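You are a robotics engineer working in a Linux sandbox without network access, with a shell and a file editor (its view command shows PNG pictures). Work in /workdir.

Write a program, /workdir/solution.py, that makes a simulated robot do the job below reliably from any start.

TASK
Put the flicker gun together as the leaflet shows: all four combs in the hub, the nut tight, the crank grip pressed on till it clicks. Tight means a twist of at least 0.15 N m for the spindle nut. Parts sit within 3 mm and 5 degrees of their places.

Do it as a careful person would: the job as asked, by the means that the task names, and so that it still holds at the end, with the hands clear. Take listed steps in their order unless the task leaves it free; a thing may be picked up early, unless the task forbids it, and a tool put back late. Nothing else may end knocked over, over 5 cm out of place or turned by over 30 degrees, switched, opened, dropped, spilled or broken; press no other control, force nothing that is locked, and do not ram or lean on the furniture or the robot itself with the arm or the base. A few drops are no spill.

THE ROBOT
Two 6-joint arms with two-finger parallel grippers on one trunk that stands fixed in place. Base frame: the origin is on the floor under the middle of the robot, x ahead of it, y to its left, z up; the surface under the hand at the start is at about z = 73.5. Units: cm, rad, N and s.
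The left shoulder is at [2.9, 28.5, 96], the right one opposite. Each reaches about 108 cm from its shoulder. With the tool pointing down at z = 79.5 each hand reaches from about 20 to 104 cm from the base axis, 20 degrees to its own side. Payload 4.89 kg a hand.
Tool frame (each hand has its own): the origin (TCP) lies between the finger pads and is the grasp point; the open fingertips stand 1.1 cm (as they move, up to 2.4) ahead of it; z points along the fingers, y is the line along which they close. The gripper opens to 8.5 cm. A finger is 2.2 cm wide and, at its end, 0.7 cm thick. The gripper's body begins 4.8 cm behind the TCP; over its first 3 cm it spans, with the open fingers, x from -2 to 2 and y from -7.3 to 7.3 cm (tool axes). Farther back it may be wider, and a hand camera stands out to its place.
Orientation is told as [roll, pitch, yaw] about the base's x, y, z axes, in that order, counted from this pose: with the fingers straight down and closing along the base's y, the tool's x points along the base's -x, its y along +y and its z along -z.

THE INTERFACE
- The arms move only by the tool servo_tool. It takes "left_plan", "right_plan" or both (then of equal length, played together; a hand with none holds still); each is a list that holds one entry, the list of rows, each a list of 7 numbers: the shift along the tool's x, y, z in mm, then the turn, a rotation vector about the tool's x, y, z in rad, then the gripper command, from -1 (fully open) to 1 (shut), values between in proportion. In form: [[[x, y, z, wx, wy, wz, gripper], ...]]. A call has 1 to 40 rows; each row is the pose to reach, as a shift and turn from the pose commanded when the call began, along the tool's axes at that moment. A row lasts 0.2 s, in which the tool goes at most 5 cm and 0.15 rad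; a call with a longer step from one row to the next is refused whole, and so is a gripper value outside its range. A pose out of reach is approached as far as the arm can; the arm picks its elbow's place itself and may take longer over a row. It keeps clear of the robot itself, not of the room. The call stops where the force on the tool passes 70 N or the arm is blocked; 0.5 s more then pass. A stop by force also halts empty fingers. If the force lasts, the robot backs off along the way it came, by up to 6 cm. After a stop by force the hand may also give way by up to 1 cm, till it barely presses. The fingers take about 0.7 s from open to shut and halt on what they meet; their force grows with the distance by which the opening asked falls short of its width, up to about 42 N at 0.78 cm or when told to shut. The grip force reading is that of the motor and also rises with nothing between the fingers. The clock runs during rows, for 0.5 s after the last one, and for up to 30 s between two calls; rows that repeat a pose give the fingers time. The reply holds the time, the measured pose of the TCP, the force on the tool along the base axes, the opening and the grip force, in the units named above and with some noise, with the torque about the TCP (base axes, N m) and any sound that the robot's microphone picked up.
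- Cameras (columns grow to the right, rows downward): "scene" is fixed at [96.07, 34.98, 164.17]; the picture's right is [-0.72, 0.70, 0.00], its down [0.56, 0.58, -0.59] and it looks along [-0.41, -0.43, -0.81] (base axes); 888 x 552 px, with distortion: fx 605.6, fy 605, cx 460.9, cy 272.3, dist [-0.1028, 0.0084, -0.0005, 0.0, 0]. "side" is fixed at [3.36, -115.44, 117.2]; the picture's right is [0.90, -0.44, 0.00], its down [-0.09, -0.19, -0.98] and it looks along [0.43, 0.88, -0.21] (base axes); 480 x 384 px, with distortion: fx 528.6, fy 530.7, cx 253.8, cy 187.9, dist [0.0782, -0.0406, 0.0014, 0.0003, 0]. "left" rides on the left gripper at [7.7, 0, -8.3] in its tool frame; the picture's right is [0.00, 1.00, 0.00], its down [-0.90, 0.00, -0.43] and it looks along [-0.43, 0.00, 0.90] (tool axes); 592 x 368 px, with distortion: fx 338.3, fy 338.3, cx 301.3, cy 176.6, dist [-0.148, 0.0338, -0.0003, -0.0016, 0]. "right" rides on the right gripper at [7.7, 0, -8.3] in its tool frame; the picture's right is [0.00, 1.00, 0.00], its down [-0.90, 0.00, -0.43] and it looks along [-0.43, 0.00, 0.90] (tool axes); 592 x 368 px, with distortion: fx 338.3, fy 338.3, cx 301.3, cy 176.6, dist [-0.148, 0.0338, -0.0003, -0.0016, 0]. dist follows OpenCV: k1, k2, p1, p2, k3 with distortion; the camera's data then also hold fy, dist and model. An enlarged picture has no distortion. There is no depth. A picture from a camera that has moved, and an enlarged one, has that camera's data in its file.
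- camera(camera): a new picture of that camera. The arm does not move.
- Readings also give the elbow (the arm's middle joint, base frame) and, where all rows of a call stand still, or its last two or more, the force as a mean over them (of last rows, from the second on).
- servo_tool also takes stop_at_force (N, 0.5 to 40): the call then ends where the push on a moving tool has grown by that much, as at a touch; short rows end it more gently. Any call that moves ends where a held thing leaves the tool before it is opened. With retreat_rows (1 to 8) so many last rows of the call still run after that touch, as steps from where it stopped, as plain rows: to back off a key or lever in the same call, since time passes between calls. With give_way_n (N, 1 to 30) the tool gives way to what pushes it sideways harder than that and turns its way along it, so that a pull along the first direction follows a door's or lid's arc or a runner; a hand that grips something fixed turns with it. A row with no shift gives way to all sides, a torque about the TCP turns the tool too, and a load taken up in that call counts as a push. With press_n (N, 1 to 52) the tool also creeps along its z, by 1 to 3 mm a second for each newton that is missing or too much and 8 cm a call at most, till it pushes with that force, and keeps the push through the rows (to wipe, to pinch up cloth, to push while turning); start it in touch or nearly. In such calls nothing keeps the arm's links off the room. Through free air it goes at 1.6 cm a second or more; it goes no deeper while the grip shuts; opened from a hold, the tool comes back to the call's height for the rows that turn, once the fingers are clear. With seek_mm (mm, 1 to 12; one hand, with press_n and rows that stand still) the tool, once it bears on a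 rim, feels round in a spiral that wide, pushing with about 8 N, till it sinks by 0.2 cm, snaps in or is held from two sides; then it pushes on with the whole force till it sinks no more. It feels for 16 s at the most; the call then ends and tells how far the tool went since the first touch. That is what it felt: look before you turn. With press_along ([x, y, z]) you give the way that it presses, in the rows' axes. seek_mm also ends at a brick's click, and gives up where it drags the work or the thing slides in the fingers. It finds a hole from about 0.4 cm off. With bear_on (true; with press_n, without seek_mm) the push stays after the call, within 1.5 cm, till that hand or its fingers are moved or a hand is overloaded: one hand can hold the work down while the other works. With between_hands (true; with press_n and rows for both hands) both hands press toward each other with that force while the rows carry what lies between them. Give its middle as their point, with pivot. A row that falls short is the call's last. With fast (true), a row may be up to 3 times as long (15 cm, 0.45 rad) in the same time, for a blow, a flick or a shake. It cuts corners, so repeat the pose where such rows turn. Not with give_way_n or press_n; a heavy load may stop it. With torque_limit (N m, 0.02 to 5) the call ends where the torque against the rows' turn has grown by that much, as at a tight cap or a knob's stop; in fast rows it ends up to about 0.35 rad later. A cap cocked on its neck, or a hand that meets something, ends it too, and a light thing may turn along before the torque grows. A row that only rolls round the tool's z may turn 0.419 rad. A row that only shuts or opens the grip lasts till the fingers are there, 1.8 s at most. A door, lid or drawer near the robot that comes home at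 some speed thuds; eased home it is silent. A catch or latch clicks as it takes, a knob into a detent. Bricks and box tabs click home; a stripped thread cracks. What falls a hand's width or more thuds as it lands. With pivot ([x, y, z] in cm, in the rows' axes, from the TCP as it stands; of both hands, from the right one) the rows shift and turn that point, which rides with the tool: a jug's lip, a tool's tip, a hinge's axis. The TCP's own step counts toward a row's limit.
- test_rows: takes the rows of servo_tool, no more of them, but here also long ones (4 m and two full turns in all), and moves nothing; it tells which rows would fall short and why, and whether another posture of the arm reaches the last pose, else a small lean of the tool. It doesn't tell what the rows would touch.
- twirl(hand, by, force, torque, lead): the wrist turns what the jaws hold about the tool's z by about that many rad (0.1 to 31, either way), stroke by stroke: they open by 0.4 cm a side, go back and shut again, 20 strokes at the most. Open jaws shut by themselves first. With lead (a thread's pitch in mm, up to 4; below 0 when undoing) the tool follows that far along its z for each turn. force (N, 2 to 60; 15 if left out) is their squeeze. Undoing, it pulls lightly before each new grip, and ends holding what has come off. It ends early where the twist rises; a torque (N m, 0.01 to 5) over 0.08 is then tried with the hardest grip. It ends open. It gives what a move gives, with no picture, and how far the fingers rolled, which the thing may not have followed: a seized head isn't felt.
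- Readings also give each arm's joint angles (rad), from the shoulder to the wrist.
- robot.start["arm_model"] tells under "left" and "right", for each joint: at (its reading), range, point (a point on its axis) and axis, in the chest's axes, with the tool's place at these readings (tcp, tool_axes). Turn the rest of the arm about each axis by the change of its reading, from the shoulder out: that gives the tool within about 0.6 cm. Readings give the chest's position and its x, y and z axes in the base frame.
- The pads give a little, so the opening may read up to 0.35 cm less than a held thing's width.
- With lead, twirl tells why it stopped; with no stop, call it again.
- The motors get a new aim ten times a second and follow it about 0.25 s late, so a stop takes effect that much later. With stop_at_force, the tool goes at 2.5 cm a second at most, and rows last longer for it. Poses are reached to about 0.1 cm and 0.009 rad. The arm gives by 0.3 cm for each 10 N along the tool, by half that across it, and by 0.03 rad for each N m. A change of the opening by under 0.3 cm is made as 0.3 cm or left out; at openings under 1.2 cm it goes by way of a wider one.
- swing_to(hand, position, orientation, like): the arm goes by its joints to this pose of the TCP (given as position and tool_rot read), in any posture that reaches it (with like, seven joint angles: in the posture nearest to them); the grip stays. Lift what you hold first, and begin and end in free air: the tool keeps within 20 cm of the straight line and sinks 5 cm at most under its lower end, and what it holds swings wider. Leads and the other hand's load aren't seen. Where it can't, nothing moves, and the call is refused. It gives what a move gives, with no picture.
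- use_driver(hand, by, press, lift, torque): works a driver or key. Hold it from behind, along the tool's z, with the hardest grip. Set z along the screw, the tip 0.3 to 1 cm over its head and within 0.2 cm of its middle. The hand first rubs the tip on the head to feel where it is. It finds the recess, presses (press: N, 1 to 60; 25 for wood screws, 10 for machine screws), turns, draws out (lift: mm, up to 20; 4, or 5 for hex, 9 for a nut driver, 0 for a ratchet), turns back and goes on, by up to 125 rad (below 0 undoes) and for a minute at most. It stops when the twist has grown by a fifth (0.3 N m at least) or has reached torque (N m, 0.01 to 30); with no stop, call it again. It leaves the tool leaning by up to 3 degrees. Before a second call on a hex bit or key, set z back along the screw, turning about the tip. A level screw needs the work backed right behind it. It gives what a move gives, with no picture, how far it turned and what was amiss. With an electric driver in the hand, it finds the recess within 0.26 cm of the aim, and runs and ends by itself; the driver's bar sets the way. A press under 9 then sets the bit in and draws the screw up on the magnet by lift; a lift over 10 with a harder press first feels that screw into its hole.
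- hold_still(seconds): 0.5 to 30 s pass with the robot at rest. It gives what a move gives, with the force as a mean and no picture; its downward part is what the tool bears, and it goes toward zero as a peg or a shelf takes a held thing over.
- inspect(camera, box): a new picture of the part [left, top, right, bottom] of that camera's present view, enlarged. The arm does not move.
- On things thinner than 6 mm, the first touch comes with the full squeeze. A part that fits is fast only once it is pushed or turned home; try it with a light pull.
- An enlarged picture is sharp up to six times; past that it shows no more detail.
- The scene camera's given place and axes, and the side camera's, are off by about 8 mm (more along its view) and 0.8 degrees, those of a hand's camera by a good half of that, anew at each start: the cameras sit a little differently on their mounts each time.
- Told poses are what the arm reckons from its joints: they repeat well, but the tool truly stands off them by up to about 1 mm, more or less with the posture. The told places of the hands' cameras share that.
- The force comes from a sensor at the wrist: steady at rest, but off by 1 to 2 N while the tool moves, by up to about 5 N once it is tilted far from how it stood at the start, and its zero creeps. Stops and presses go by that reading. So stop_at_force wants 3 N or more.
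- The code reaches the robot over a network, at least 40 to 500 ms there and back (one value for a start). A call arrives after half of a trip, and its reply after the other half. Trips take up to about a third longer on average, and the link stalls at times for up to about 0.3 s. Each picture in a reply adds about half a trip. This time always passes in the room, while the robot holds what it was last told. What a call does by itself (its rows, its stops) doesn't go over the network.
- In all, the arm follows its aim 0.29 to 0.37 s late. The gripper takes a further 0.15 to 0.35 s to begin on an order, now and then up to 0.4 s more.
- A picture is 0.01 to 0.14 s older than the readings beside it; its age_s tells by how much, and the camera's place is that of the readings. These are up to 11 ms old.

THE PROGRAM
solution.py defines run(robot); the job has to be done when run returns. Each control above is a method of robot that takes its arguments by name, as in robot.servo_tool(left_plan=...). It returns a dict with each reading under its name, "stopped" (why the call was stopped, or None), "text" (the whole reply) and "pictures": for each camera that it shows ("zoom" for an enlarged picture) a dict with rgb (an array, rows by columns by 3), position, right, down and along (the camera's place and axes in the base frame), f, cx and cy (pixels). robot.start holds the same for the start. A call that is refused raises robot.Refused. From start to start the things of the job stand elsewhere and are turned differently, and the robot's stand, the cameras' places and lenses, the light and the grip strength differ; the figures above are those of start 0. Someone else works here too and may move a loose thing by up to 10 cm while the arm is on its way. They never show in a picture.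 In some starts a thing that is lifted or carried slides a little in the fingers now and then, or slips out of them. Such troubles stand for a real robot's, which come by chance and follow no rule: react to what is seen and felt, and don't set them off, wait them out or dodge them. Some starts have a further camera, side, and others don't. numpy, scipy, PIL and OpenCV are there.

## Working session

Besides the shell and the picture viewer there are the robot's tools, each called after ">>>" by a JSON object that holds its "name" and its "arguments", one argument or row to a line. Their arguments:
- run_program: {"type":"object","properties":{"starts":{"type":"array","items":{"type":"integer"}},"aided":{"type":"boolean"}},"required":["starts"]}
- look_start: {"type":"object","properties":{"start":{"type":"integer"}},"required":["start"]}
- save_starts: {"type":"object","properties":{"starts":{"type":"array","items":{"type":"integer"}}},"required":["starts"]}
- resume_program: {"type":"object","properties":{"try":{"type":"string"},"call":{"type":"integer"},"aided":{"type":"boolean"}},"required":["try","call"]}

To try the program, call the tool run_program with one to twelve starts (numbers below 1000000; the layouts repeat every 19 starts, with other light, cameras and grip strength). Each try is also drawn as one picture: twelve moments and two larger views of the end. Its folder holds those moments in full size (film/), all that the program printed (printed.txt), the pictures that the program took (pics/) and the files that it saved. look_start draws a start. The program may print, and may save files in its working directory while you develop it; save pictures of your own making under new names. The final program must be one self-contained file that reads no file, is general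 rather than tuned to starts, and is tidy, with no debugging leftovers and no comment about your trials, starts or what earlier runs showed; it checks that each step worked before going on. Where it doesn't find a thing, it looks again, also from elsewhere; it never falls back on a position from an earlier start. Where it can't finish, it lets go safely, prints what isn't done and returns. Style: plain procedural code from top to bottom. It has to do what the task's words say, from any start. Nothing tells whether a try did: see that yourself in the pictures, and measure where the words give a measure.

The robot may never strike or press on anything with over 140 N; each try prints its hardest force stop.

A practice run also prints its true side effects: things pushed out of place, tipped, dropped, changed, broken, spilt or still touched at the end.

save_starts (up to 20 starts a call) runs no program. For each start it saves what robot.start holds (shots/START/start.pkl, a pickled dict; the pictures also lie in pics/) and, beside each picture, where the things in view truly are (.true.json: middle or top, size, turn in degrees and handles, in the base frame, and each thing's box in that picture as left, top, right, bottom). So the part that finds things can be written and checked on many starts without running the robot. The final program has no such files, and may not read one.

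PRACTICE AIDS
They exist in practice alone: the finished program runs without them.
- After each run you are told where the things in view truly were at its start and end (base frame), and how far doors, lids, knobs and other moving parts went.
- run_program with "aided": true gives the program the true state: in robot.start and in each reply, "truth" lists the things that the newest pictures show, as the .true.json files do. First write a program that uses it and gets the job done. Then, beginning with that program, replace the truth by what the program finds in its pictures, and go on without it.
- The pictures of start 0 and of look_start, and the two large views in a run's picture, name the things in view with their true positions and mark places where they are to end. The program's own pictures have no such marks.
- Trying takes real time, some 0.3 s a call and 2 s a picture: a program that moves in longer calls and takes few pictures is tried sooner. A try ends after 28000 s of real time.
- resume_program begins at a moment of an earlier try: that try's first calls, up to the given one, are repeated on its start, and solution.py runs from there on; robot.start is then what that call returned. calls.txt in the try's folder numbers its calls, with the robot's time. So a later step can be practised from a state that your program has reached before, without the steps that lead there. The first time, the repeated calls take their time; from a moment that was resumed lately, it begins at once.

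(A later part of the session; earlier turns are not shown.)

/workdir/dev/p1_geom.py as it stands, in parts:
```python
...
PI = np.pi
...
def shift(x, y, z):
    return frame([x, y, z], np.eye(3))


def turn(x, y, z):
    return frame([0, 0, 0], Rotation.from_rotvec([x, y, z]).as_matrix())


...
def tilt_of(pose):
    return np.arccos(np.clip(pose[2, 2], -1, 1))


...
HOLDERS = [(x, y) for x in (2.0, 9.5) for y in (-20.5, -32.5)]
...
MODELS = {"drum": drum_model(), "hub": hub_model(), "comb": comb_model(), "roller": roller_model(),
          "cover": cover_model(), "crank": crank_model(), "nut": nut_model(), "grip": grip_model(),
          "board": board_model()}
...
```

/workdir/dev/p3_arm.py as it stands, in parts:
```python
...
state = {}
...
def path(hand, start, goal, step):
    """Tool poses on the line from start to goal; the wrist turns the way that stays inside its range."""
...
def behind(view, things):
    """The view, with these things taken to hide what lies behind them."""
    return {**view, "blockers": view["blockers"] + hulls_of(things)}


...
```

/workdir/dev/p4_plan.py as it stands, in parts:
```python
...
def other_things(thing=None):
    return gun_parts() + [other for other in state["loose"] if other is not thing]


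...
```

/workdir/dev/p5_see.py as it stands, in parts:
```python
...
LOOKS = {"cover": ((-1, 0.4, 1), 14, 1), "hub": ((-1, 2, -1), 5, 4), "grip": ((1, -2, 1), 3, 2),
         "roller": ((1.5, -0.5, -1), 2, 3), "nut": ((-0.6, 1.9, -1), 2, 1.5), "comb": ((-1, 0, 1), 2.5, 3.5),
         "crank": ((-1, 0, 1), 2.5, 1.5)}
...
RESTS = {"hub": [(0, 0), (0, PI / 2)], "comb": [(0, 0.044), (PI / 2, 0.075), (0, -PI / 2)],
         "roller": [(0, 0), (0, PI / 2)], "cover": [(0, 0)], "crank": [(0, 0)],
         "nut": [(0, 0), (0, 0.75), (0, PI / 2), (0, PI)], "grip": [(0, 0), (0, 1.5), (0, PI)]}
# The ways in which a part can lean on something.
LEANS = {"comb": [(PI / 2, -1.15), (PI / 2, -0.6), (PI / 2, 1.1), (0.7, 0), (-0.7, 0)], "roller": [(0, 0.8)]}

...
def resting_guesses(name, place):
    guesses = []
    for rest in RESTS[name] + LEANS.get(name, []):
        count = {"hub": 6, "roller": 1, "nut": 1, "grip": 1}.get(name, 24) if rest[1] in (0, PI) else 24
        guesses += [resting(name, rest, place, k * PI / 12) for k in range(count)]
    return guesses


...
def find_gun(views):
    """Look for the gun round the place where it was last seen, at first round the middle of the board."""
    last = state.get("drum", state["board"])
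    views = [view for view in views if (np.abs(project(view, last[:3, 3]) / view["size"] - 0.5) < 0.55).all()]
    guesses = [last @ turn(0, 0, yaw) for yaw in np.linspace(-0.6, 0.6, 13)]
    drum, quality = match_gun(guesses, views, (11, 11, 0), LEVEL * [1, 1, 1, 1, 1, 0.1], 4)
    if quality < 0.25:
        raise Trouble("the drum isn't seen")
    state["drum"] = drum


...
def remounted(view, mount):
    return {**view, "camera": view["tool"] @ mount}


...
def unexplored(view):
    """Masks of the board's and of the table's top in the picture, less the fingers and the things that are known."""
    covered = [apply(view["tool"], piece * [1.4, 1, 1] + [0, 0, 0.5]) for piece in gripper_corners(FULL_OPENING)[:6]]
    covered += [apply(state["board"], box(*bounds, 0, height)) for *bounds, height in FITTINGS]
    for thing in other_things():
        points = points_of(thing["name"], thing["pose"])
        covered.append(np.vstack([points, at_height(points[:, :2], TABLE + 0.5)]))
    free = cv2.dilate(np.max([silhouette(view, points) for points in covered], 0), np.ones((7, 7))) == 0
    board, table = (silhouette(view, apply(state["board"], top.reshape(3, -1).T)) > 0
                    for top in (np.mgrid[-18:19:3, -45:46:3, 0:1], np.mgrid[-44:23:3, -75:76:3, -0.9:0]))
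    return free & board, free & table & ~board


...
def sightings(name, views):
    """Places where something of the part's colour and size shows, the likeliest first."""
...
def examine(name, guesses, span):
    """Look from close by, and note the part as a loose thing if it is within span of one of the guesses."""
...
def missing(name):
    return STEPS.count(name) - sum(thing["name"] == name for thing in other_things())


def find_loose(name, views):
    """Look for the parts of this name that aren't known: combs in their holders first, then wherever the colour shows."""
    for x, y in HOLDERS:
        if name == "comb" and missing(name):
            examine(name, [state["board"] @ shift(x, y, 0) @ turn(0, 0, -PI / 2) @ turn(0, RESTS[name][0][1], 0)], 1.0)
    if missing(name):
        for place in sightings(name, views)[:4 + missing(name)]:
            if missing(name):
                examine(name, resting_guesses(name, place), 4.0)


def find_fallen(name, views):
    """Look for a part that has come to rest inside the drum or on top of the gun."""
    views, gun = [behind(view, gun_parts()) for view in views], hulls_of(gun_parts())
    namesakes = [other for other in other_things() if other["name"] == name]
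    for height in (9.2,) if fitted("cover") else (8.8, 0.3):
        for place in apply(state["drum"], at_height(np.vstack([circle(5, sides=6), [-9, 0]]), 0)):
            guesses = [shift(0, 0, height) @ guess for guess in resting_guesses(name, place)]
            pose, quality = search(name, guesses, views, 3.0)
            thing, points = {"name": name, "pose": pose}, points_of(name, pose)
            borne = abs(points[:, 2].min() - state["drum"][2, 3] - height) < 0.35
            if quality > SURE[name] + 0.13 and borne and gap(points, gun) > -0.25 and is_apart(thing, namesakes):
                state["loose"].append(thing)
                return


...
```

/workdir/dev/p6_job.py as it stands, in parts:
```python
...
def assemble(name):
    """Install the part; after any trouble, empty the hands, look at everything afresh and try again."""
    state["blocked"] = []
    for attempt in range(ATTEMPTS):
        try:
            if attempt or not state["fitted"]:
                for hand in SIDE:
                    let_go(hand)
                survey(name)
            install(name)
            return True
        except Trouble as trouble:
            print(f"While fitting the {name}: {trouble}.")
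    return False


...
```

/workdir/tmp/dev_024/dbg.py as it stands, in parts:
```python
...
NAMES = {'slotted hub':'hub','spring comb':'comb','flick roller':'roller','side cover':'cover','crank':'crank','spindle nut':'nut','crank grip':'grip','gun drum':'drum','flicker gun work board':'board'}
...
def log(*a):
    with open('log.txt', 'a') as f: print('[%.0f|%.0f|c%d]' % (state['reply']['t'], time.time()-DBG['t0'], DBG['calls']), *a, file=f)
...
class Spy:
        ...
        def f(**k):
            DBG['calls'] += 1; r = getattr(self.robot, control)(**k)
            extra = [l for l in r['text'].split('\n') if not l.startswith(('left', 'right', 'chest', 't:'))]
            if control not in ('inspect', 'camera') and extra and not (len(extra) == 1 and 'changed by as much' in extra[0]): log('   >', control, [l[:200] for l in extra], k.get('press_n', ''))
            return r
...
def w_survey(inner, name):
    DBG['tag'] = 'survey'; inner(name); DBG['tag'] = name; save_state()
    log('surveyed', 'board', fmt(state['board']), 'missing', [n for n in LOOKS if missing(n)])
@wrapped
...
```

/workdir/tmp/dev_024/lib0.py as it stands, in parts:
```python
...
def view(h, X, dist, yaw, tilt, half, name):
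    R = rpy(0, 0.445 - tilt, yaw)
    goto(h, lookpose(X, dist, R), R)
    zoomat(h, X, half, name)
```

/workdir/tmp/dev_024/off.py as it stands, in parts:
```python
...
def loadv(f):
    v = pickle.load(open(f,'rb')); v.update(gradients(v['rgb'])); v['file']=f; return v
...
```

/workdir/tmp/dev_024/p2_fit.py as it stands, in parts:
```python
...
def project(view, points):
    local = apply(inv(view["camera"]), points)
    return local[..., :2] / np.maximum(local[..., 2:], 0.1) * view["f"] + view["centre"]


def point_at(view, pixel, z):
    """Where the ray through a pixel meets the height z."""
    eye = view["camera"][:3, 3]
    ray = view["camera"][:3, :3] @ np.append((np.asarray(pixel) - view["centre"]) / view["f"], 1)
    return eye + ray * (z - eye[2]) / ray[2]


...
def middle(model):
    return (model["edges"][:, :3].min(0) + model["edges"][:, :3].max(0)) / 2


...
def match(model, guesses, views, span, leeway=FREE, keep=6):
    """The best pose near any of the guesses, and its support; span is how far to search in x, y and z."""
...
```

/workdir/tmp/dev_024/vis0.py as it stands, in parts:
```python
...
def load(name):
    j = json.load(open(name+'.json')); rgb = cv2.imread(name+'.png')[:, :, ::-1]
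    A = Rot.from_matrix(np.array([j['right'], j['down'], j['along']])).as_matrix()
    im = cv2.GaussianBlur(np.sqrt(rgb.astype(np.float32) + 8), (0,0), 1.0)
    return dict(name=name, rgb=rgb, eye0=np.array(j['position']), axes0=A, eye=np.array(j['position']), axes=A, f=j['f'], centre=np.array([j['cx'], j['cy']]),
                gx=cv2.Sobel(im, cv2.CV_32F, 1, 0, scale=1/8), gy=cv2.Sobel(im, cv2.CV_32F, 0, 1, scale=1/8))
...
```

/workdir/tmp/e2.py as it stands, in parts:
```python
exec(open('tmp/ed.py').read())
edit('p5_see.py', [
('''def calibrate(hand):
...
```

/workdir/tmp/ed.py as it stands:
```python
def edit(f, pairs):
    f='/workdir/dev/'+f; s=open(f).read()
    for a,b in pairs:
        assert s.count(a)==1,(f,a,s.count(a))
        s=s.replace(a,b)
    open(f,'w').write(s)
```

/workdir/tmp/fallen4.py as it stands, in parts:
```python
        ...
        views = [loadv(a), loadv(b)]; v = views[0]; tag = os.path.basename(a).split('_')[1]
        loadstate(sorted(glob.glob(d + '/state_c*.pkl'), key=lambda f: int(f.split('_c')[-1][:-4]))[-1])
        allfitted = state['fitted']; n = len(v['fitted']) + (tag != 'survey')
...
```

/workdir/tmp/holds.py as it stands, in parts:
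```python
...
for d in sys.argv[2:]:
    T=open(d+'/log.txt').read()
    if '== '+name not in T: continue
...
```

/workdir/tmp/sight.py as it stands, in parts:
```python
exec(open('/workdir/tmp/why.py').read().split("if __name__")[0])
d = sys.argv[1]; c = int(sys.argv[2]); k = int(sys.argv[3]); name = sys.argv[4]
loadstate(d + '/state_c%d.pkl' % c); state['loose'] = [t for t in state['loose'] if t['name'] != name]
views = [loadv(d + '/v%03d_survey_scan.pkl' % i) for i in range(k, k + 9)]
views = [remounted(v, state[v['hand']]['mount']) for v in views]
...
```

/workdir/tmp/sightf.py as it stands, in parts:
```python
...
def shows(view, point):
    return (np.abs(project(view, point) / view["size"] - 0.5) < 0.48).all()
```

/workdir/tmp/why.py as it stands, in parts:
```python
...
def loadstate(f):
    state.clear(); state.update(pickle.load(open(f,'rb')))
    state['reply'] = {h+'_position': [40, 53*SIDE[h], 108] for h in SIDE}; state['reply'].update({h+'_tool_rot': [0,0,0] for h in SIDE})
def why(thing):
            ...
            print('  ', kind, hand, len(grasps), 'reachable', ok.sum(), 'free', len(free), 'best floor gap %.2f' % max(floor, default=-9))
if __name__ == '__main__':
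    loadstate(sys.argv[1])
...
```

View /workdir/tmp/m.png

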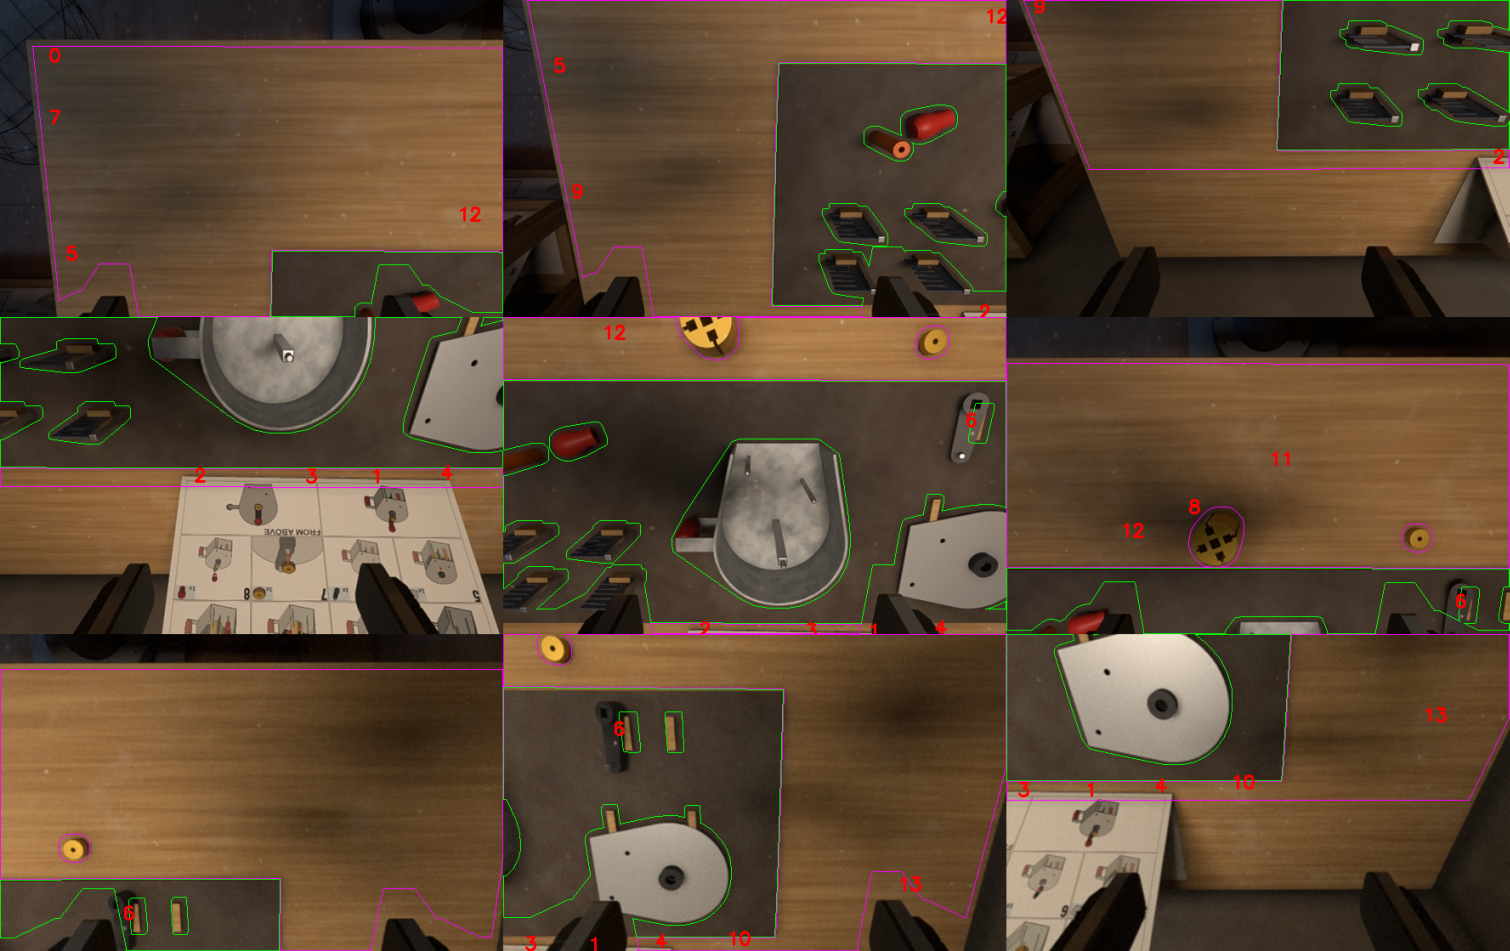

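```bash
cd /workdir; cat > tmp/rank.py <<'E'
exec(open('/workdir/tmp/why.py').read().split("if __name__")[0])
def first_survey(d):
    cs = sorted(int(f.split('_c')[-1][:-4]) for f in glob.glob(d + '/state_c*.pkl'))
    if len(cs) < 2 or not os.path.exists(d + '/v009_survey_scan.pkl'): return None
    loadstate(d + '/state_c%d.pkl' % cs[1])
    if state['fitted'] or 'drum' not in state: return None
    views = [loadv(d + '/v%03d_survey_scan.pkl' % i) for i in range(1, 10)]
    return [remounted(v, state[v['hand']]['mount']) for v in views]
def shape_score(name, place, views):
    near = [v for v in views if (np.abs(project(v, place) / v['size'] - 0.5) < 0.48).all()]
    near = [behind(v, other_things() + [{"name": "board", "pose": state["board"]}]) for v in near]
    return max([match(MODELS[name], resting_guesses(name, place), [v], (3, 3, 0), keep=3)[1] for v in near], default=0)
if __name__ == '__main__':
  names = sys.argv[1].split(',')
  for d in sys.argv[2:]:
    views = first_survey(d)
    if not views: continue
    allloose = state['loose']; out = []
    for name in names:
        order = list(LOOKS); state['loose'] = [t for t in allloose if order.index(t['name']) < order.index(name)]
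        true = [t['centre'] for v in views for t in v['truth'] if NAMES.get(t['name']) == name][0]
        places = sightings(name, views)
        dist = [norm(p[:2] - true[:2]) for p in places]; rank = next((i for i, x in enumerate(dist) if x < 4.5 + 3 * (name == 'cover')), 99)
        out.append('%s %d' % (name, rank))
        if len(names) == 1:
            t = time.process_time(); sc = [shape_score(name, p, views) for p in places[:12]]
            good = [s for s, x in zip(sc, dist) if x < 4.5]; bad = [s for s, x in zip(sc, dist) if x > 8]
            out.append('good %.2f bad %.2f cpu %.0f' % (max(good, default=0), max(bad), time.process_time() - t))
    print(d[5:], *out, flush=True)
E
D1=$(ls -d runs/018_* runs/019_*); D2=$(ls -d runs/023_* runs/025_*)
(python3 tmp/rank.py cover,hub,grip,roller,nut,crank $D1 > tmp/o1.txt 2>&1 & python3 tmp/rank.py cover,hub,grip,roller,nut,crank $D2 > tmp/o2.txt 2>&1; wait); cat tmp/o1.txt tmp/o2.txt | grep -v "cover 0 hub 0 grip 0 roller 0 nut 0 crank 0"; cat tmp/o1.txt tmp/o2.txt | wc -l
```

```text
018_start53 cover 0 hub 0 grip 0 roller 0 nut 0 crank 2
018_start54 cover 0 hub 0 grip 0 roller 0 nut 0 crank 2
018_start55 cover 0 hub 0 grip 0 roller 0 nut 0 crank 5
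018_start56 cover 0 hub 0 grip 0 roller 0 nut 0 crank 4
018_start59 cover 0 hub 0 grip 0 roller 0 nut 0 crank 2
018_start60 cover 0 hub 0 grip 0 roller 0 nut 0 crank 1
018_start61 cover 0 hub 0 grip 0 roller 0 nut 0 crank 1
019_start62 cover 0 hub 0 grip 0 roller 0 nut 0 crank 3
019_start64 cover 0 hub 0 grip 0 roller 0 nut 0 crank 4
019_start67 cover 0 hub 0 grip 0 roller 0 nut 0 crank 7
019_start68 cover 0 hub 0 grip 0 roller 0 nut 0 crank 2
019_start72 cover 0 hub 0 grip 0 roller 0 nut 0 crank 2
019_start73 cover 0 hub 0 grip 0 roller 0 nut 0 crank 4
023_start73 cover 0 hub 0 grip 0 roller 0 nut 0 crank 2
023_start74 cover 0 hub 0 grip 0 roller 0 nut 0 crank 4
023_start75 cover 0 hub 0 grip 0 roller 0 nut 0 crank 3
023_start79 cover 0 hub 0 grip 0 roller 0 nut 0 crank 2
023_start80 cover 0 hub 0 grip 0 roller 0 nut 0 crank 4
023_start81 cover 0 hub 0 grip 0 roller 0 nut 0 crank 3
025_start100 cover 0 hub 0 grip 0 roller 0 nut 0 crank 5
025_start102 cover 0 hub 0 grip 0 roller 0 nut 0 crank 3
025_start105 cover 0 hub 0 grip 0 roller 0 nut 0 crank 6
025_start98 cover 0 hub 0 grip 0 roller 0 nut 0 crank 2
025_start99 cover 0 hub 0 grip 0 roller 0 nut 0 crank 4
48
```

```bash
cd /workdir; python3 - <<'E'
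exec(open('tmp/ed.py').read())
edit('p5_see.py', [('np.mgrid[-44:23:3, -75:76:3, -0.9:0]', 'np.mgrid[-44:20:3, -75:76:3, -0.9:0]'),
('''"roller": [(0, 0.8)]}''', '''"roller": [(0, 0.8)],
         "crank": [(0.4, 0), (-0.4, 0), (0, 0.2), (0, -0.2)]}''')])
E
grep -n -A3 "def resting_guesses" dev/p5_see.py
D1=$(ls -d runs/018_* runs/019_*); D2=$(ls -d runs/023_* runs/025_*)
(timeout 570 python3 tmp/rank.py crank $D1 > tmp/o1.txt 2>&1 & timeout 570 python3 tmp/rank.py crank $D2 > tmp/o2.txt 2>&1; wait); cat tmp/o1.txt tmp/o2.txt
```

```text
82:def resting_guesses(name, place):
83-    guesses = []
84-    for rest in RESTS[name] + LEANS.get(name, []):
85-        count = {"hub": 6, "roller": 1, "nut": 1, "grip": 1}.get(name, 24) if rest[1] in (0, PI) else 24
018_start50 crank 0 good 0.84 bad 0.53 cpu 16
018_start51 crank 0 good 0.83 bad 0.36 cpu 16
018_start52 crank 0 good 0.79 bad 0.43 cpu 20
018_start53 crank 0 good 0.78 bad 0.54 cpu 22
018_start54 crank 0 good 0.86 bad 0.41 cpu 16
018_start55 crank 2 good 0.80 bad 0.48 cpu 13
018_start56 crank 2 good 0.87 bad 0.52 cpu 16
018_start57 crank 0 good 0.82 bad 0.44 cpu 15
018_start58 crank 0 good 0.83 bad 0.40 cpu 19
018_start59 crank 0 good 0.83 bad 0.45 cpu 12
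018_start60 crank 0 good 0.88 bad 0.42 cpu 15
018_start61 crank 1 good 0.72 bad 0.48 cpu 14
019_start62 crank 1 good 0.76 bad 0.42 cpu 19
019_start63 crank 0 good 0.73 bad 0.53 cpu 22
019_start64 crank 4 good 0.82 bad 0.51 cpu 15
019_start65 crank 0 good 0.90 bad 0.75 cpu 24
019_start66 crank 0 good 0.82 bad 0.43 cpu 13
019_start67 crank 2 good 0.84 bad 0.51 cpu 16
019_start68 crank 0 good 0.85 bad 0.64 cpu 14
019_start69 crank 0 good 0.86 bad 0.40 cpu 16
019_start70 crank 0 good 0.75 bad 0.44 cpu 18
019_start71 crank 0 good 0.83 bad 0.43 cpu 23
019_start72 crank 0 good 0.76 bad 0.41 cpu 22
019_start73 crank 0 good 0.79 bad 0.40 cpu 14
023_start12 crank 0 good 0.88 bad 0.72 cpu 24
023_start6 crank 0 good 0.78 bad 0.59 cpu 20
023_start73 crank 0 good 0.79 bad 0.34 cpu 14
023_start74 crank 0 good 0.84 bad 0.45 cpu 16
023_start75 crank 2 good 0.79 bad 0.48 cpu 19
023_start76 crank 0 good 0.80 bad 0.49 cpu 15
023_start77 crank 0 good 0.75 bad 0.39 cpu 21
023_start78 crank 0 good 0.71 bad 0.49 cpu 15
023_start79 crank 0 good 0.87 bad 0.53 cpu 16
023_start80 crank 3 good 0.73 bad 0.48 cpu 15
023_start81 crank 1 good 0.79 bad 0.43 cpu 19
023_start82 crank 0 good 0.80 bad 0.56 cpu 18
025_start100 crank 2 good 0.81 bad 0.38 cpu 20
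025_start102 crank 3 good 0.84 bad 0.48 cpu 14
025_start103 crank 0 good 0.88 bad 0.48 cpu 21
025_start104 crank 0 good 0.83 bad 0.50 cpu 15
025_start105 crank 2 good 0.84 bad 0.58 cpu 18
025_start106 crank 0 good 0.82 bad 0.58 cpu 14
025_start108 crank 0 good 0.70 bad 0.54 cpu 15
025_start95 crank 0 good 0.80 bad 0.47 cpu 13
025_start96 crank 0 good 0.77 bad 0.47 cpu 16
025_start97 crank 0 good 0.77 bad 0.46 cpu 15
025_start98 crank 0 good 0.83 bad 0.52 cpu 16
025_start99 crank 2 good 0.73 bad 0.50 cpu 16
```

```bash
cd /workdir; cat > tmp/rank2.py <<'E'
exec(open('/workdir/tmp/rank.py').read().split("if __name__")[0])
for d in sys.argv[1:]:
    files = sorted(glob.glob(d + '/v*_survey_scan.pkl'))
    if len(files) < 18 or not os.path.exists(d + '/log.txt'): continue
    cs = [int(l.split('|c')[1].split(']')[0]) for l in open(d + '/log.txt') if 'surveyed' in l]
    if len(files) != 9 * len(cs): continue
    for k, c in list(enumerate(cs))[1:4]:
        loadstate(d + '/state_c%d.pkl' % c)
        raw = [pickle.load(open(f, 'rb')) for f in files[9 * k:9 * k + 9]]
        combs = {tuple(np.round(t['centre'])) for v in raw for t in v['truth'] if NAMES.get(t['name']) == 'comb' and t['tilt'] > 10 and t['tilt'] < 170 and norm(np.array(t['centre'])[:2] - state['drum'][:2, 3]) > 8}
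        if not combs or 'tool' not in raw[0]: continue
        true = np.array(list(combs)[0])
        views = [remounted(loadv(f), state[r['hand']]['mount']) for f, r in zip(files[9 * k:9 * k + 9], raw)]
        order = list(LOOKS); state['loose'] = [t for t in state['loose'] if order.index(t['name']) < order.index('comb') or (t['name'] == 'comb' and tilt_of(t['pose']) < 0.15)]
        places = sightings('comb', views); dist = [norm(p[:2] - true[:2]) for p in places]
        t = time.process_time(); sc = [shape_score('comb', p, views) for p in places[:12]]
        print(d[5:], k, true, 'rank', next((i for i, x in enumerate(dist) if x < 5.5), 99), 'good %.2f' % max([s for s, x in zip(sc, dist) if x < 5.5], default=0), 'bad', np.round(sorted([s for s, x in zip(sc, dist) if x > 8])[::-1][:4], 2), 'cpu %.0f' % (time.process_time() - t), flush=True)
E
(timeout 570 python3 tmp/rank2.py runs/01[6789]_* > tmp/o1.txt 2>&1 & timeout 570 python3 tmp/rank2.py runs/02[345]_* > tmp/o2.txt 2>&1; wait); cat tmp/o1.txt tmp/o2.txt
```

```text
Traceback (most recent call last):
  File "/workdir/tmp/rank2.py", line 1, in <module>
    exec(open('/workdir/tmp/rank.py').read().split("if __name__")[0])
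    ~~~~^^^^^^^^^^^^^^^^^^^^^^^^^^^^^^^^^^^^^^^^^^^^^^^^^^^^^^^^^^^^^
  File "<string>", line 1
    exec(open('/workdir/tmp/why.py').read().split("
                                                  ^
SyntaxError: unterminated string literal (detected at line 1)
Traceback (most recent call last):
  File "/workdir/tmp/rank2.py", line 1, in <module>
    exec(open('/workdir/tmp/rank.py').read().split("if __name__")[0])
    ~~~~^^^^^^^^^^^^^^^^^^^^^^^^^^^^^^^^^^^^^^^^^^^^^^^^^^^^^^^^^^^^^
  File "<string>", line 1
    exec(open('/workdir/tmp/why.py').read().split("
                                                  ^
SyntaxError: unterminated string literal (detected at line 1)
```

```bash
cd /workdir; sed -i '1s/.*/exec(open("\/workdir\/tmp\/rank.py").read().rsplit("if __name__", 1)[0])/' tmp/rank2.py
(timeout 570 python3 tmp/rank2.py runs/01[6789]_* > tmp/o1.txt 2>&1 & timeout 570 python3 tmp/rank2.py runs/02[345]_* > tmp/o2.txt 2>&1; wait); cat tmp/o1.txt tmp/o2.txt
```

```text
018_start55 2 [67. -3. 77.] rank 0 good 0.58 bad [0.71 0.62 0.52 0.51] cpu 34
018_start55 3 [67. -3. 77.] rank 0 good 0.65 bad [0.71 0.64 0.57 0.51] cpu 23
018_start60 3 [ 54. -10.  77.] rank 0 good 0.80 bad [0.67 0.64 0.56 0.54] cpu 33
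019_start69 2 [ 53. -26.  75.] rank 0 good 0.78 bad [0.64 0.64 0.56 0.48] cpu 37
025_start103 1 [ 61. -24.  75.] rank 0 good 0.90 bad [0.62 0.6  0.56 0.5 ] cpu 47
025_start103 2 [ 61. -23.  75.] rank 0 good 0.80 bad [0.63 0.62 0.59 0.58] cpu 29
025_start98 1 [ 61. -13.  75.] rank 0 good 0.88 bad [0.71 0.55 0.52 0.5 ] cpu 39
025_start99 3 [50.  0. 74.] rank 0 good 0.92 bad [0.71 0.62 0.59 0.58] cpu 43
```

```bash
cd /workdir; python3 - <<'E'
exec(open('tmp/ed.py').read())
s=open('dev/p5_see.py').read()
a=s.index('def find_loose'); b=s.index('def find_fallen')
s=s[:a]+'''def likeness(name, place, views):
    """The support that the part's shape finds near the place, in the view that shows it best."""
    views = [behind(view, other_things()) for view in views if shows(view, place, 0.48)]
    guesses = resting_guesses(name, place)
    return max([match(MODELS[name], guesses, [view], (3, 3, 0), keep=3)[1] for view in views], default=0)


def find_loose(name, views):
    """Look for the parts of this name that aren't known: combs in their holders first, then where the colour shows."""
    for x, y in HOLDERS:
        if name == "comb" and missing(name):
            examine(name, [state["board"] @ shift(x, y, 0) @ turn(0, 0, -PI / 2) @ turn(0, RESTS[name][0][1], 0)], 1.0)
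    places = sightings(name, views)[:14] if missing(name) else []
    if name == "crank":  # Its colour is too dull to rank the places by.
        places.sort(key=lambda place: -likeness(name, place, views))
    for place in places[:4 + missing(name)]:
        if missing(name):
            examine(name, resting_guesses(name, place), 4.0)


'''+s[b:]
open('dev/p5_see.py','w').write(s)
edit('p5_see.py', [('''    views = [view for view in views if (np.abs(project(view, last[:3, 3]) / view["size"] - 0.5) < 0.55).all()]
''', '''    views = [view for view in views if shows(view, last[:3, 3], 0.55)]
''')])
edit('p2_fit.py', [('''def point_at(view, pixel, z):''', '''def shows(view, point, share):
    """Whether the point lies within this share of the picture's size from its middle."""
    return (np.abs(project(view, point) / view["size"] - 0.5) < share).all()


def point_at(view, pixel, z):''')])
E
sed -n '/DROPPED/,$p' runs/025_start103/log.txt | grep -E "search crank|surveyed" | cut -c1-170 | head -28;  sed -n '/DROPPED/,$p' runs/025_start100/log.txt | grep -E "search roller|surveyed" | cut -c1-170 | head -22
```

```text
[1414|1257|c633]    search crank q 0.36 at [95.  11.3 75.6] centre [97.05 11.55 74.95] tilt 10 true [([75.4, 1.6, 84.8], -2.0, 90)] v196
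[1431|1269|c640]    search crank q 0.27 at [ 55.6 -76.7  74.7] centre [ 56.89 -80.44  75.5 ] tilt 10 true [([75.4, 1.6, 84.8], -2.0, 90)] v198
[1444|1277|c646]    search crank q 0.20 at [41.5 -7.  74.7] centre [42.48 -6.24 73.31] tilt 3 true [([75.4, 1.6, 84.8], -2.0, 90)] v200
[1460|1288|c653]    search crank q 0.40 at [95.6  5.3 75.6] centre [96.68  6.42 75.82] tilt 11 true [([75.4, 1.6, 84.8], -2.0, 90)] v202
[1477|1299|c660]    search crank q 0.18 at [ 50.4 -13.2  74.7] centre [ 51.63 -16.28  73.2 ] tilt 7 true [([75.4, 1.6, 84.8], -2.0, 90)] v204
[1477|1301|c660]    search crank q 0.54 at [80.5 -4.1 84.8] centre [77.53 -1.3  83.26] tilt 8 true [([75.4, 1.6, 84.8], -2.0, 90)] v190
[1477|1302|c660]    search crank q 0.33 at [78.1  0.3 84.8] centre [75.46  1.61 85.16] tilt 17 true [([75.4, 1.6, 84.8], -2.0, 90)] v190
[1477|1303|c660]    search crank q 0.32 at [73.1  0.3 84.8] centre [74.87  1.76 82.94] tilt 8 true [([75.4, 1.6, 84.8], -2.0, 90)] v190
[1477|1305|c660]    search crank q 0.48 at [70.5 -4.  84.8] centre [73.23 -4.53 83.1 ] tilt 15 true [([75.4, 1.6, 84.8], -2.0, 90)] v190
[1477|1306|c660]    search crank q 0.25 at [73.  -8.3 84.8] centre [74.31 -7.15 84.23] tilt 22 true [([75.4, 1.6, 84.8], -2.0, 90)] v190
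[1477|1307|c660]    search crank q 0.27 at [78.  -8.4 84.8] centre [77.24 -6.94 84.19] tilt 5 true [([75.4, 1.6, 84.8], -2.0, 90)] v190
[1477|1309|c660]    search crank q 0.28 at [66.5 -3.9 84.8] centre [65.8  -2.34 83.77] tilt 1 true [([75.4, 1.6, 84.8], -2.0, 90)] v190
[1477|1309|c660] surveyed board [74.97 -4.24 74.48] lean -0.0 0.0 head 0.1 missing ['crank']
[1592|1392|c704]    search crank q 0.29 at [ 32.9 -76.4  74.7] centre [ 29.1  -75.39  74.36] tilt 27 true [([75.4, 1.6, 84.8], -2.0, 90)] v221
[1610|1404|c711]    search crank q 0.33 at [95.2  0.6 75.6] centre [97.25  1.78 75.05] tilt 7 true [([75.4, 1.6, 84.8], -2.0, 90)] v223
[1621|1414|c717]    search crank q 0.31 at [95.1 17.6 75.6] centre [96.53 14.2  74.73] tilt 32 true [([75.4, 1.6, 84.8], -2.0, 90)] v225
[1638|1424|c724]    search crank q 0.28 at [ 43.6 -77.6  74.7] centre [ 42.21 -81.03  74.24] tilt 35 true [([75.4, 1.6, 84.8], -2.0, 90)] v227
[1649|1433|c730]    search crank q 0.32 at [ 67.9 -77.   74.7] centre [ 68.22 -80.87  74.61] tilt 29 true [([75.4, 1.6, 84.8], -2.0, 90)] v229
[1649|1434|c730]    search crank q 0.30 at [80.5 -4.1 84.8] centre [77.42 -1.95 84.8 ] tilt 23 true [([75.4, 1.6, 84.8], -2.0, 90)] v215
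[1649|1435|c730]    search crank q 0.35 at [78.1  0.3 84.8] centre [75.05  1.83 86.15] tilt 6 true [([75.4, 1.6, 84.8], -2.0, 90)] v215
[1649|1436|c730]    search crank q 0.48 at [73.1  0.3 84.8] centre [75.65 -0.63 83.28] tilt 7 true [([75.4, 1.6, 84.8], -2.0, 90)] v215
[1649|1438|c730]    search crank q 0.36 at [70.5 -4.  84.8] centre [72.91 -4.17 83.88] tilt 9 true [([75.4, 1.6, 84.8], -2.0, 90)] v215
[1649|1439|c730]    search crank q 0.32 at [73.  -8.3 84.8] centre [ 70.95 -11.75  84.96] tilt 34 true [([75.4, 1.6, 84.8], -2.0, 90)] v215
[1649|1440|c730]    search crank q 0.23 at [78.  -8.4 84.8] centre [77.23 -6.89 84.44] tilt 2 true [([75.4, 1.6, 84.8], -2.0, 90)] v215
[1649|1441|c730]    search crank q 0.34 at [66.5 -3.9 84.8] centre [63.28 -3.76 83.84] tilt 2 true [([75.4, 1.6, 84.8], -2.0, 90)] v215
[1649|1441|c730] surveyed board [74.96 -4.15 74.50] lean 0.0 0.0 head 0.1 missing ['crank']
[1764|1520|c775]    search crank q 0.24 at [ 32.9 -76.4  74.7] centre [ 31.19 -75.84  73.73] tilt 11 true [([75.4, 1.6, 84.8], -2.0, 90)] v246
[1780|1531|c782]    search crank q 0.32 at [95.2  7.9 75.6] centre [96.68  6.5  75.32] tilt 28 true [([75.4, 1.6, 84.8], -2.0, 90)] v248
[1150|1061|c526]    search roller q 0.38 at [42.6  7.7 77.7] centre [41.18  8.81 74.13] tilt 97 true [([71.3, -6.6, 78.7], -134.0, 33)] v146
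[1169|1073|c532]    search roller q 0.28 at [ 66.  -35.1  78.6] centre [ 69.69 -37.93  78.41] tilt 49 true [([71.3, -6.6, 78.7], -134.0, 33)] v148
[1184|1083|c537]    search roller q 0.29 at [ 44.6 -73.8  77.7] centre [ 47.44 -75.94  73.58] tilt 96 true [([71.3, -6.6, 78.7], -134.0, 33)] v150
[1204|1096|c543]    search roller q 0.37 at [56.1 20.  78.6] centre [57.89 21.4  74.04] tilt 90 true [([71.3, -6.6, 78.7], -134.0, 33)] v152
[1228|1110|c550]    search roller q 0.38 at [ 56.2 -36.7  78.6] centre [ 57.89 -35.44  74.09] tilt 90 true [([71.3, -6.6, 78.7], -134.0, 33)] v154
[1354|1193|c595]    search roller q 0.36 at [80.8 -4.1 87.4] centre [79.53 -4.99 82.82] tilt 99 true [([71.3, -6.6, 78.7], -134.0, 33)] v140
[1354|1194|c595]    search roller q 0.39 at [78.4  0.3 87.4] centre [75.43 -2.5  86.4 ] tilt 65 true [([71.3, -6.6, 78.7], -134.0, 33)] v140
[1354|1195|c595]    search roller q 0.50 at [73.4  0.4 87.4] centre [76.46 -0.23 81.23] tilt 111 true [([71.3, -6.6, 78.7], -134.0, 33)] v140
[1354|1196|c595]    search roller q 0.41 at [70.8 -3.9 87.4] centre [69.02 -4.46 82.63] tilt 89 true [([71.3, -6.6, 78.7], -134.0, 33)] v140
[1354|1197|c595]    search roller q 0.53 at [73.3 -8.3 87.4] centre [74.92 -7.24 82.64] tilt 89 true [([71.3, -6.6, 78.7], -134.0, 33)] v140
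[1354|1198|c595]    search roller q 0.39 at [78.3 -8.4 87.4] centre [76.53 -7.61 82.83] tilt 92 true [([71.3, -6.6, 78.7], -134.0, 33)] v140
[1354|1199|c595]    search roller q 0.41 at [66.8 -3.9 87.4] centre [69.03 -4.5  82.72] tilt 89 true [([71.3, -6.6, 78.7], -134.0, 33)] v140
[1354|1200|c595]    search roller q 0.53 at [80.8 -4.1 78.9] centre [76.8  -7.06 75.95] tilt 82 true [([71.3, -6.6, 78.7], -134.0, 33)] v140
[1354|1201|c595]    search roller q 0.58 at [78.4  0.3 78.9] centre [76.32  1.31 78.73] tilt 66 true [([71.3, -6.6, 78.7], -134.0, 33)] v140
[1354|1202|c595]    search roller q 0.53 at [73.4  0.4 78.9] centre [76.21  1.23 78.93] tilt 66 true [([71.3, -6.6, 78.7], -134.0, 33)] v140
[1354|1203|c595]    search roller q 0.71 at [70.8 -3.9 78.9] centre [72.25 -5.81 77.05] tilt 61 true [([71.3, -6.6, 78.7], -134.0, 33)] v140
[1354|1204|c595]    search roller q 0.54 at [73.3 -8.3 78.9] centre [75.6  -6.9  78.06] tilt 81 true [([71.3, -6.6, 78.7], -134.0, 33)] v140
[1354|1205|c595]    search roller q 0.54 at [78.3 -8.4 78.9] centre [75.95 -7.03 77.04] tilt 100 true [([71.3, -6.6, 78.7], -134.0, 33)] v140
[1354|1207|c595]    search roller q 0.47 at [66.8 -3.9 78.9] centre [65.72 -5.41 74.6 ] tilt 90 true [([71.3, -6.6, 78.7], -134.0, 33)] v140
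[1354|1207|c595] surveyed board [74.99 -3.90 74.44] lean 0.0 0.0 head -0.1 missing ['roller', 'crank']
[1466|1281|c636]    search roller q 0.61 at [92.2 37.4 78.6] centre [89.72 34.13 74.84] tilt 86 true [([71.3, -6.6, 78.7], -134.0, 33)] v183
[1481|1292|c641]    search roller q 0.34 at [ 92.2 -34.2  78.6] centre [ 93.97 -34.16  74.54] tilt 92 true [([71.3, -6.6, 78.7], -134.0, 33)] v185
```

```bash
cd /workdir; cat runs/0{12,13,14,15,16,17,18,19,23,24,25}_*/printed.txt 2>/dev/null | grep -E "^While" | grep -v "test drop" | sed 's/[0-9.]* cm/N cm/' | sort | uniq -c | sort -rn | head -30; ls -d runs/0{12,13,14,15,16,17,18,19,23,24,25}_* | wc -l; for f in runs/0{12,13,14,15,16,17,18,19,23,24,25}_*/printed.txt; do s=$(grep -E "slipped" $f | sed 's/While fitting the //; s/: the held.*//' | tr '\n' ' '); [ -n "$s" ] && echo -n "$(echo $f | cut -d/ -f2 | sed 's/_start/:/') $s| "; done
```

```text
     14 While fitting the crank: the crank isn't seen.
     11 While fitting the comb: the held part slipped from the fingers.
     10 While fitting the nut: the right arm stopped N cm short of its goal: None.
     10 While fitting the grip: no grasp on the grip is within reach.
      7 While fitting the nut: the held part slipped from the fingers.
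      7 While fitting the comb: the comb is no longer where it was seen.
      6 While fitting the hub: the held part slipped from the fingers.
      5 While fitting the grip: the grip isn't seen.
      5 While fitting the crank: the held part slipped from the fingers.
      4 While fitting the nut: the nut is no longer where it was seen.
      4 While fitting the comb: the comb isn't seen.
      3 While fitting the roller: the roller isn't seen.
      3 While fitting the nut: the nut isn't seen.
      3 While fitting the hub: the hub isn't seen.
      3 While fitting the crank: the crank is no longer where it was seen.
      3 While fitting the comb: the comb catches on its way to its seat.
      2 While fitting the roller: the held part slipped from the fingers.
      2 While fitting the roller: no grasp on the roller is within reach.
      2 While fitting the hub: the hub is no longer where it was seen.
      2 While fitting the hub: the fingers read N cm, so they don't hold the hub properly.
      2 While fitting the grip: the held part slipped from the fingers.
      2 While fitting the cover: the held part slipped from the fingers.
      2 While fitting the comb: the comb meets nothing where it should come to rest.
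      2 While fitting the comb: no grasp on the comb is within reach.
      1 While fitting the nut: the nut doesn't come tight: the grip shut on nothing.
      1 While fitting the nut: the nut doesn't come tight.
      1 While fitting the nut: the nut catches on its way to its seat.
      1 While fitting the grip: the left arm stopped N cm short of its goal: stopped in row 12 (left hand): the arm was blocked; the commanded pose is now the measured one.
      1 While fitting the grip: the grip is no longer where it was seen.
      1 While fitting the grip: the grip doesn't click on.
81
013:42 comb grip | 013:43 crank | 013:47 comb comb comb cover cover | 013:48 roller | 018:50 hub | 018:54 comb crank | 018:55 comb crank crank nut nut | 018:60 hub comb grip | 019:65 crank | 019:67 hub | 019:69 comb | 019:70 nut | 019:71 nut nut nut | 023:12 hub | 023:74 nut | 024:100 roller | 025:100 comb | 025:103 comb comb | 025:104 hub | 025:95 hub | 
```

```bash
cd /workdir; for r in 013_start43 018_start54 018_start55 019_start65; do echo $r; grep -E "slipped|search crank q 0.[5-9]" runs/$r/log.txt | cut -c1-170; done; for r in 018_start55 019_start70 019_start71 023_start74; do echo $r; grep -E "slipped|search nut q 0.[5-9]" runs/$r/log.txt | cut -c1-150; done; grep -l "crank isn't seen" runs/0*/printed.txt
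```

```text
013_start43
[205|170|c95]    search crank q 0.82 at [65.6 16.7 75.6] centre [65.57 16.52 75.39] tilt 1 true [([65.7, 16.6, 75.5], 72.0, 0)] v039
[779|810|c330] TROUBLE the held part slipped from the fingers < call<follow<travel<carry<put_on<place_part<install<assemble
[870|897|c369]    search crank q 0.82 at [66.8 14.2 75.4] centre [66.98 14.27 75.36] tilt 1 true [([67.1, 14.4, 75.5], 65.0, 0)] v117
018_start54
[199|165|c98]    search crank q 0.85 at [53.4 33.9 75.4] centre [53.49 34.18 75.46] tilt 0 true [([53.4, 34.3, 75.5], 171.0, 0)] v039
[436|408|c204] TROUBLE the held part slipped from the fingers < call<follow<move<rise<lift<place_part<install<assemble
[581|512|c272]    search crank q 0.88 at [54.5 34.1 75.3] centre [53.5  34.15 75.45] tilt 1 true [([53.4, 34.3, 75.5], 171.0, 0)] v091
[943|838|c436] TROUBLE the held part slipped from the fingers < call<follow<travel<carry<put_on<place_part<install<assemble
[1092|945|c500]    search crank q 0.77 at [55.8 27.9 75.5] centre [55.81 28.02 75.45] tilt 1 true [([55.7, 28.1, 75.5], 132.0, 0)] v149
018_start55
[234|186|c110]    search crank q 0.83 at [50.6 49.6 75.6] centre [50.58 49.35 75.53] tilt 0 true [([50.6, 49.2, 75.5], -104.0, 0)] v043
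[578|495|c259]    search crank q 0.76 at [50.5 49.3 75.7] centre [50.58 49.38 75.51] tilt 1 true [([50.6, 49.2, 75.5], -104.0, 0)] v088
[769|703|c355] TROUBLE the held part slipped from the fingers < call<follow<travel<carry<put_on<place_part<install<assemble
[1474|1244|c629]    search crank q 0.78 at [50.6 49.4 75.7] centre [50.57 49.35 75.49] tilt 1 true [([50.6, 49.2, 75.5], -104.0, 0)] v205
[1839|1477|c759]    search crank q 0.72 at [50.6 49.6 75.7] centre [50.58 49.33 75.45] tilt 0 true [([50.6, 49.2, 75.5], -104.0, 0)] v250
[2020|1599|c842]    search crank q 0.85 at [50.6 49.6 75.7] centre [50.57 49.35 75.54] tilt 0 true [([50.6, 49.2, 75.5], -104.0, 0)] v283
[2243|1752|c938]    search crank q 0.80 at [50.5 49.3 75.7] centre [50.58 49.36 75.5 ] tilt 1 true [([50.6, 49.2, 75.5], -104.0, 0)] v317
[2595|2070|c1091] TROUBLE the held part slipped from the fingers < call<follow<move<rise<lift<place_part<install<assemble
[2766|2175|c1162]    search crank q 0.77 at [50.7 50.1 75.5] centre [50.6  49.61 75.53] tilt 0 true [([50.6, 49.5, 75.5], -103.0, 0)] v374
[2802|2201|c1177] TROUBLE the held part slipped from the fingers < call<follow<travel<carry<put_on<place_part<install<assemble
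[2918|2275|c1231]    search crank q 0.77 at [56.5 35.7 75.5] centre [57.01 34.87 75.53] tilt 1 true [([57.0, 34.7, 75.5], -66.0, 0)] v396
[3206|2667|c1402] TROUBLE the held part slipped from the fingers < call<follow<travel<carry<put_on<place_part<install<assemble
[3329|2754|c1458] TROUBLE the held part slipped from the fingers < call<follow<move<rise<lift<place_part<install<assemble
019_start65
[230|176|c98]    search crank q 0.84 at [54.6 22.8 75.5] centre [54.49 22.76 74.57] tilt 0 true [([54.6, 22.8, 74.6], 85.0, 0)] v039
[926|788|c379]    search crank q 0.89 at [48.8 23.2 74.6] centre [48.67 23.45 74.63] tilt 0 true [([48.8, 23.4, 74.6], 88.0, 0)] v117
[963|809|c394] TROUBLE the held part slipped from the fingers < call<follow<travel<carry<put_on<place_part<install<assemble
[1092|900|c443]    search crank q 0.83 at [47.7 21.7 74.6] centre [47.57 21.77 74.62] tilt 0 true [([47.7, 21.7, 74.6], 99.0, 0)] v137
018_start55
[161|126|c74]    search nut q 0.79 at [45.2  6.6 74.4] centre [45.52  6.67 74.62] tilt 43 true [([45.5, 6.6, 74.6], -63.0, 43)] v029
[518|453|c234]    search nut q 0.78 at [45.3  6.5 74.5] centre [45.52  6.7  74.62] tilt 43 true [([45.5, 6.6, 74.6], -63.0, 43)] v078
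[769|703|c355] TROUBLE the held part slipped from the fingers < call<follow<travel<carry<put_on<place_part<install<assemble
[890|795|c407]    search nut q 0.78 at [45.7  7.6 74.7] centre [45.51  6.66 74.63] tilt 43 true [([45.5, 6.6, 74.6], -63.0, 43)] v126
[1304|1111|c567]    search nut q 0.81 at [45.2  6.5 74.5] centre [45.51  6.69 74.61] tilt 43 true [([45.5, 6.6, 74.6], -63.0, 43)] v181
[1611|1338|c682]    search nut q 0.78 at [45.4  6.8 74.5] centre [45.54  6.67 74.6 ] tilt 43 true [([45.5, 6.6, 74.6], -63.0, 43)] v224
[1946|1547|c808]    search nut q 0.78 at [45.2  6.6 74.5] centre [45.5   6.7  74.64] tilt 43 true [([45.5, 6.6, 74.6], -63.0, 43)] v269
[2172|1703|c909]    search nut q 0.78 at [45.2  6.5 74.5] centre [45.53  6.67 74.62] tilt 43 true [([45.5, 6.6, 74.6], -63.0, 43)] v305
[2595|2070|c1091] TROUBLE the held part slipped from the fingers < call<follow<move<rise<lift<place_part<install<assemble
[2708|2141|c1136]    search nut q 0.78 at [45.2  6.6 74.3] centre [45.52  6.68 74.61] tilt 43 true [([45.5, 6.6, 74.6], -63.0, 43)] v366
[2802|2201|c1177] TROUBLE the held part slipped from the fingers < call<follow<travel<carry<put_on<place_part<install<assemble
[2887|2256|c1217]    search nut q 0.73 at [45.2  6.5 74.3] centre [45.51  6.69 74.56] tilt 43 true [([45.5, 6.6, 74.6], -63.0, 43)] v392
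[3206|2667|c1402] TROUBLE the held part slipped from the fingers < call<follow<travel<carry<put_on<place_part<install<assemble
[3297|2732|c1443]    search nut q 0.80 at [45.9  6.6 74.7] centre [46.03  6.55 74.49] tilt 15 true [([46.0, 6.5, 74.5], -73.0, 16)] v428
[3329|2754|c1458] TROUBLE the held part slipped from the fingers < call<follow<move<rise<lift<place_part<install<assemble
[3426|2822|c1500]    search nut q 0.76 at [45.6  6.6 74.6] centre [45.83  6.68 74.65] tilt 43 true [([45.9, 6.6, 74.6], -70.0, 43)] v446
019_start70
[173|137|c73]    search nut q 0.82 at [63.6 29.4 75.2] centre [63.33 29.72 75.17] tilt 1 true [([63.4, 29.7, 75.2], -168.0, 0)] v029
[940|866|c374] TROUBLE the held part slipped from the fingers < call<follow<move<rise<lift<place_part<install<assemble
[1044|945|c414]    search nut q 0.79 at [63.6 29.5 75.1] centre [63.3  29.72 75.18] tilt 0 true [([63.4, 29.6, 75.2], -167.0, 0)] v123
019_start71
[164|126|c73]    search nut q 0.88 at [62.5 12.9 75.2] centre [62.36 12.75 75.23] tilt 1 true [([62.4, 12.7, 75.2], -80.0, 0)] v029
[868|780|c373] TROUBLE the held part slipped from the fingers < call<follow<move<rise<lift<place_part<install<assemble
[963|849|c413]    search nut q 0.89 at [62.3 12.8 75.2] centre [62.49 12.55 75.2 ] tilt 0 true [([62.5, 12.5, 75.2], -89.0, 0)] v123
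[998|874|c428] TROUBLE the held part slipped from the fingers < call<follow<travel<carry<put_on<place_part<install<assemble
[1108|957|c470]    search nut q 0.74 at [61.  11.7 75.2] centre [60.73 11.32 75.66] tilt 90 true [([60.8, 11.3, 75.6], -56.0, 90)] v141
[1224|1035|c517] TROUBLE the held part slipped from the fingers < call<follow<move<rise<lift<place_part<install<assemble
[1314|1104|c556]    search nut q 0.89 at [50.  -0.  74.3] centre [ 4.998e+01 -6.000e-02  7.430e+01] tilt 0 true [([50.0, -0.1, 74.3], -177.0, 0)] v164
[1455|1212|c610]    search nut q 0.94 at [44.3  6.1 74.3] centre [44.39  6.15 74.3 ] tilt 0 true [([44.4, 6.1, 74.3], -179.0, 0)] v184
023_start74
[178|107|c74]    search nut q 0.79 at [45.5  6.4 74.2] centre [45.56  6.52 74.6 ] tilt 43 true [([45.5, 6.6, 74.6], -63.0, 43)] v029
[1005|816|c401] TROUBLE the held part slipped from the fingers < call<follow<travel<carry<put_on<place_part<install<assemble
[1104|880|c441]    search nut q 0.81 at [46.   7.1 74.7] centre [46.05  6.99 74.47] tilt 14 true [([46.0, 7.0, 74.5], -62.0, 15)] v131
runs/024_start103/printed.txt
runs/024_start104/printed.txt
runs/024_start105/printed.txt
runs/025_start103/printed.txt
runs/025_start105/printed.txt
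```

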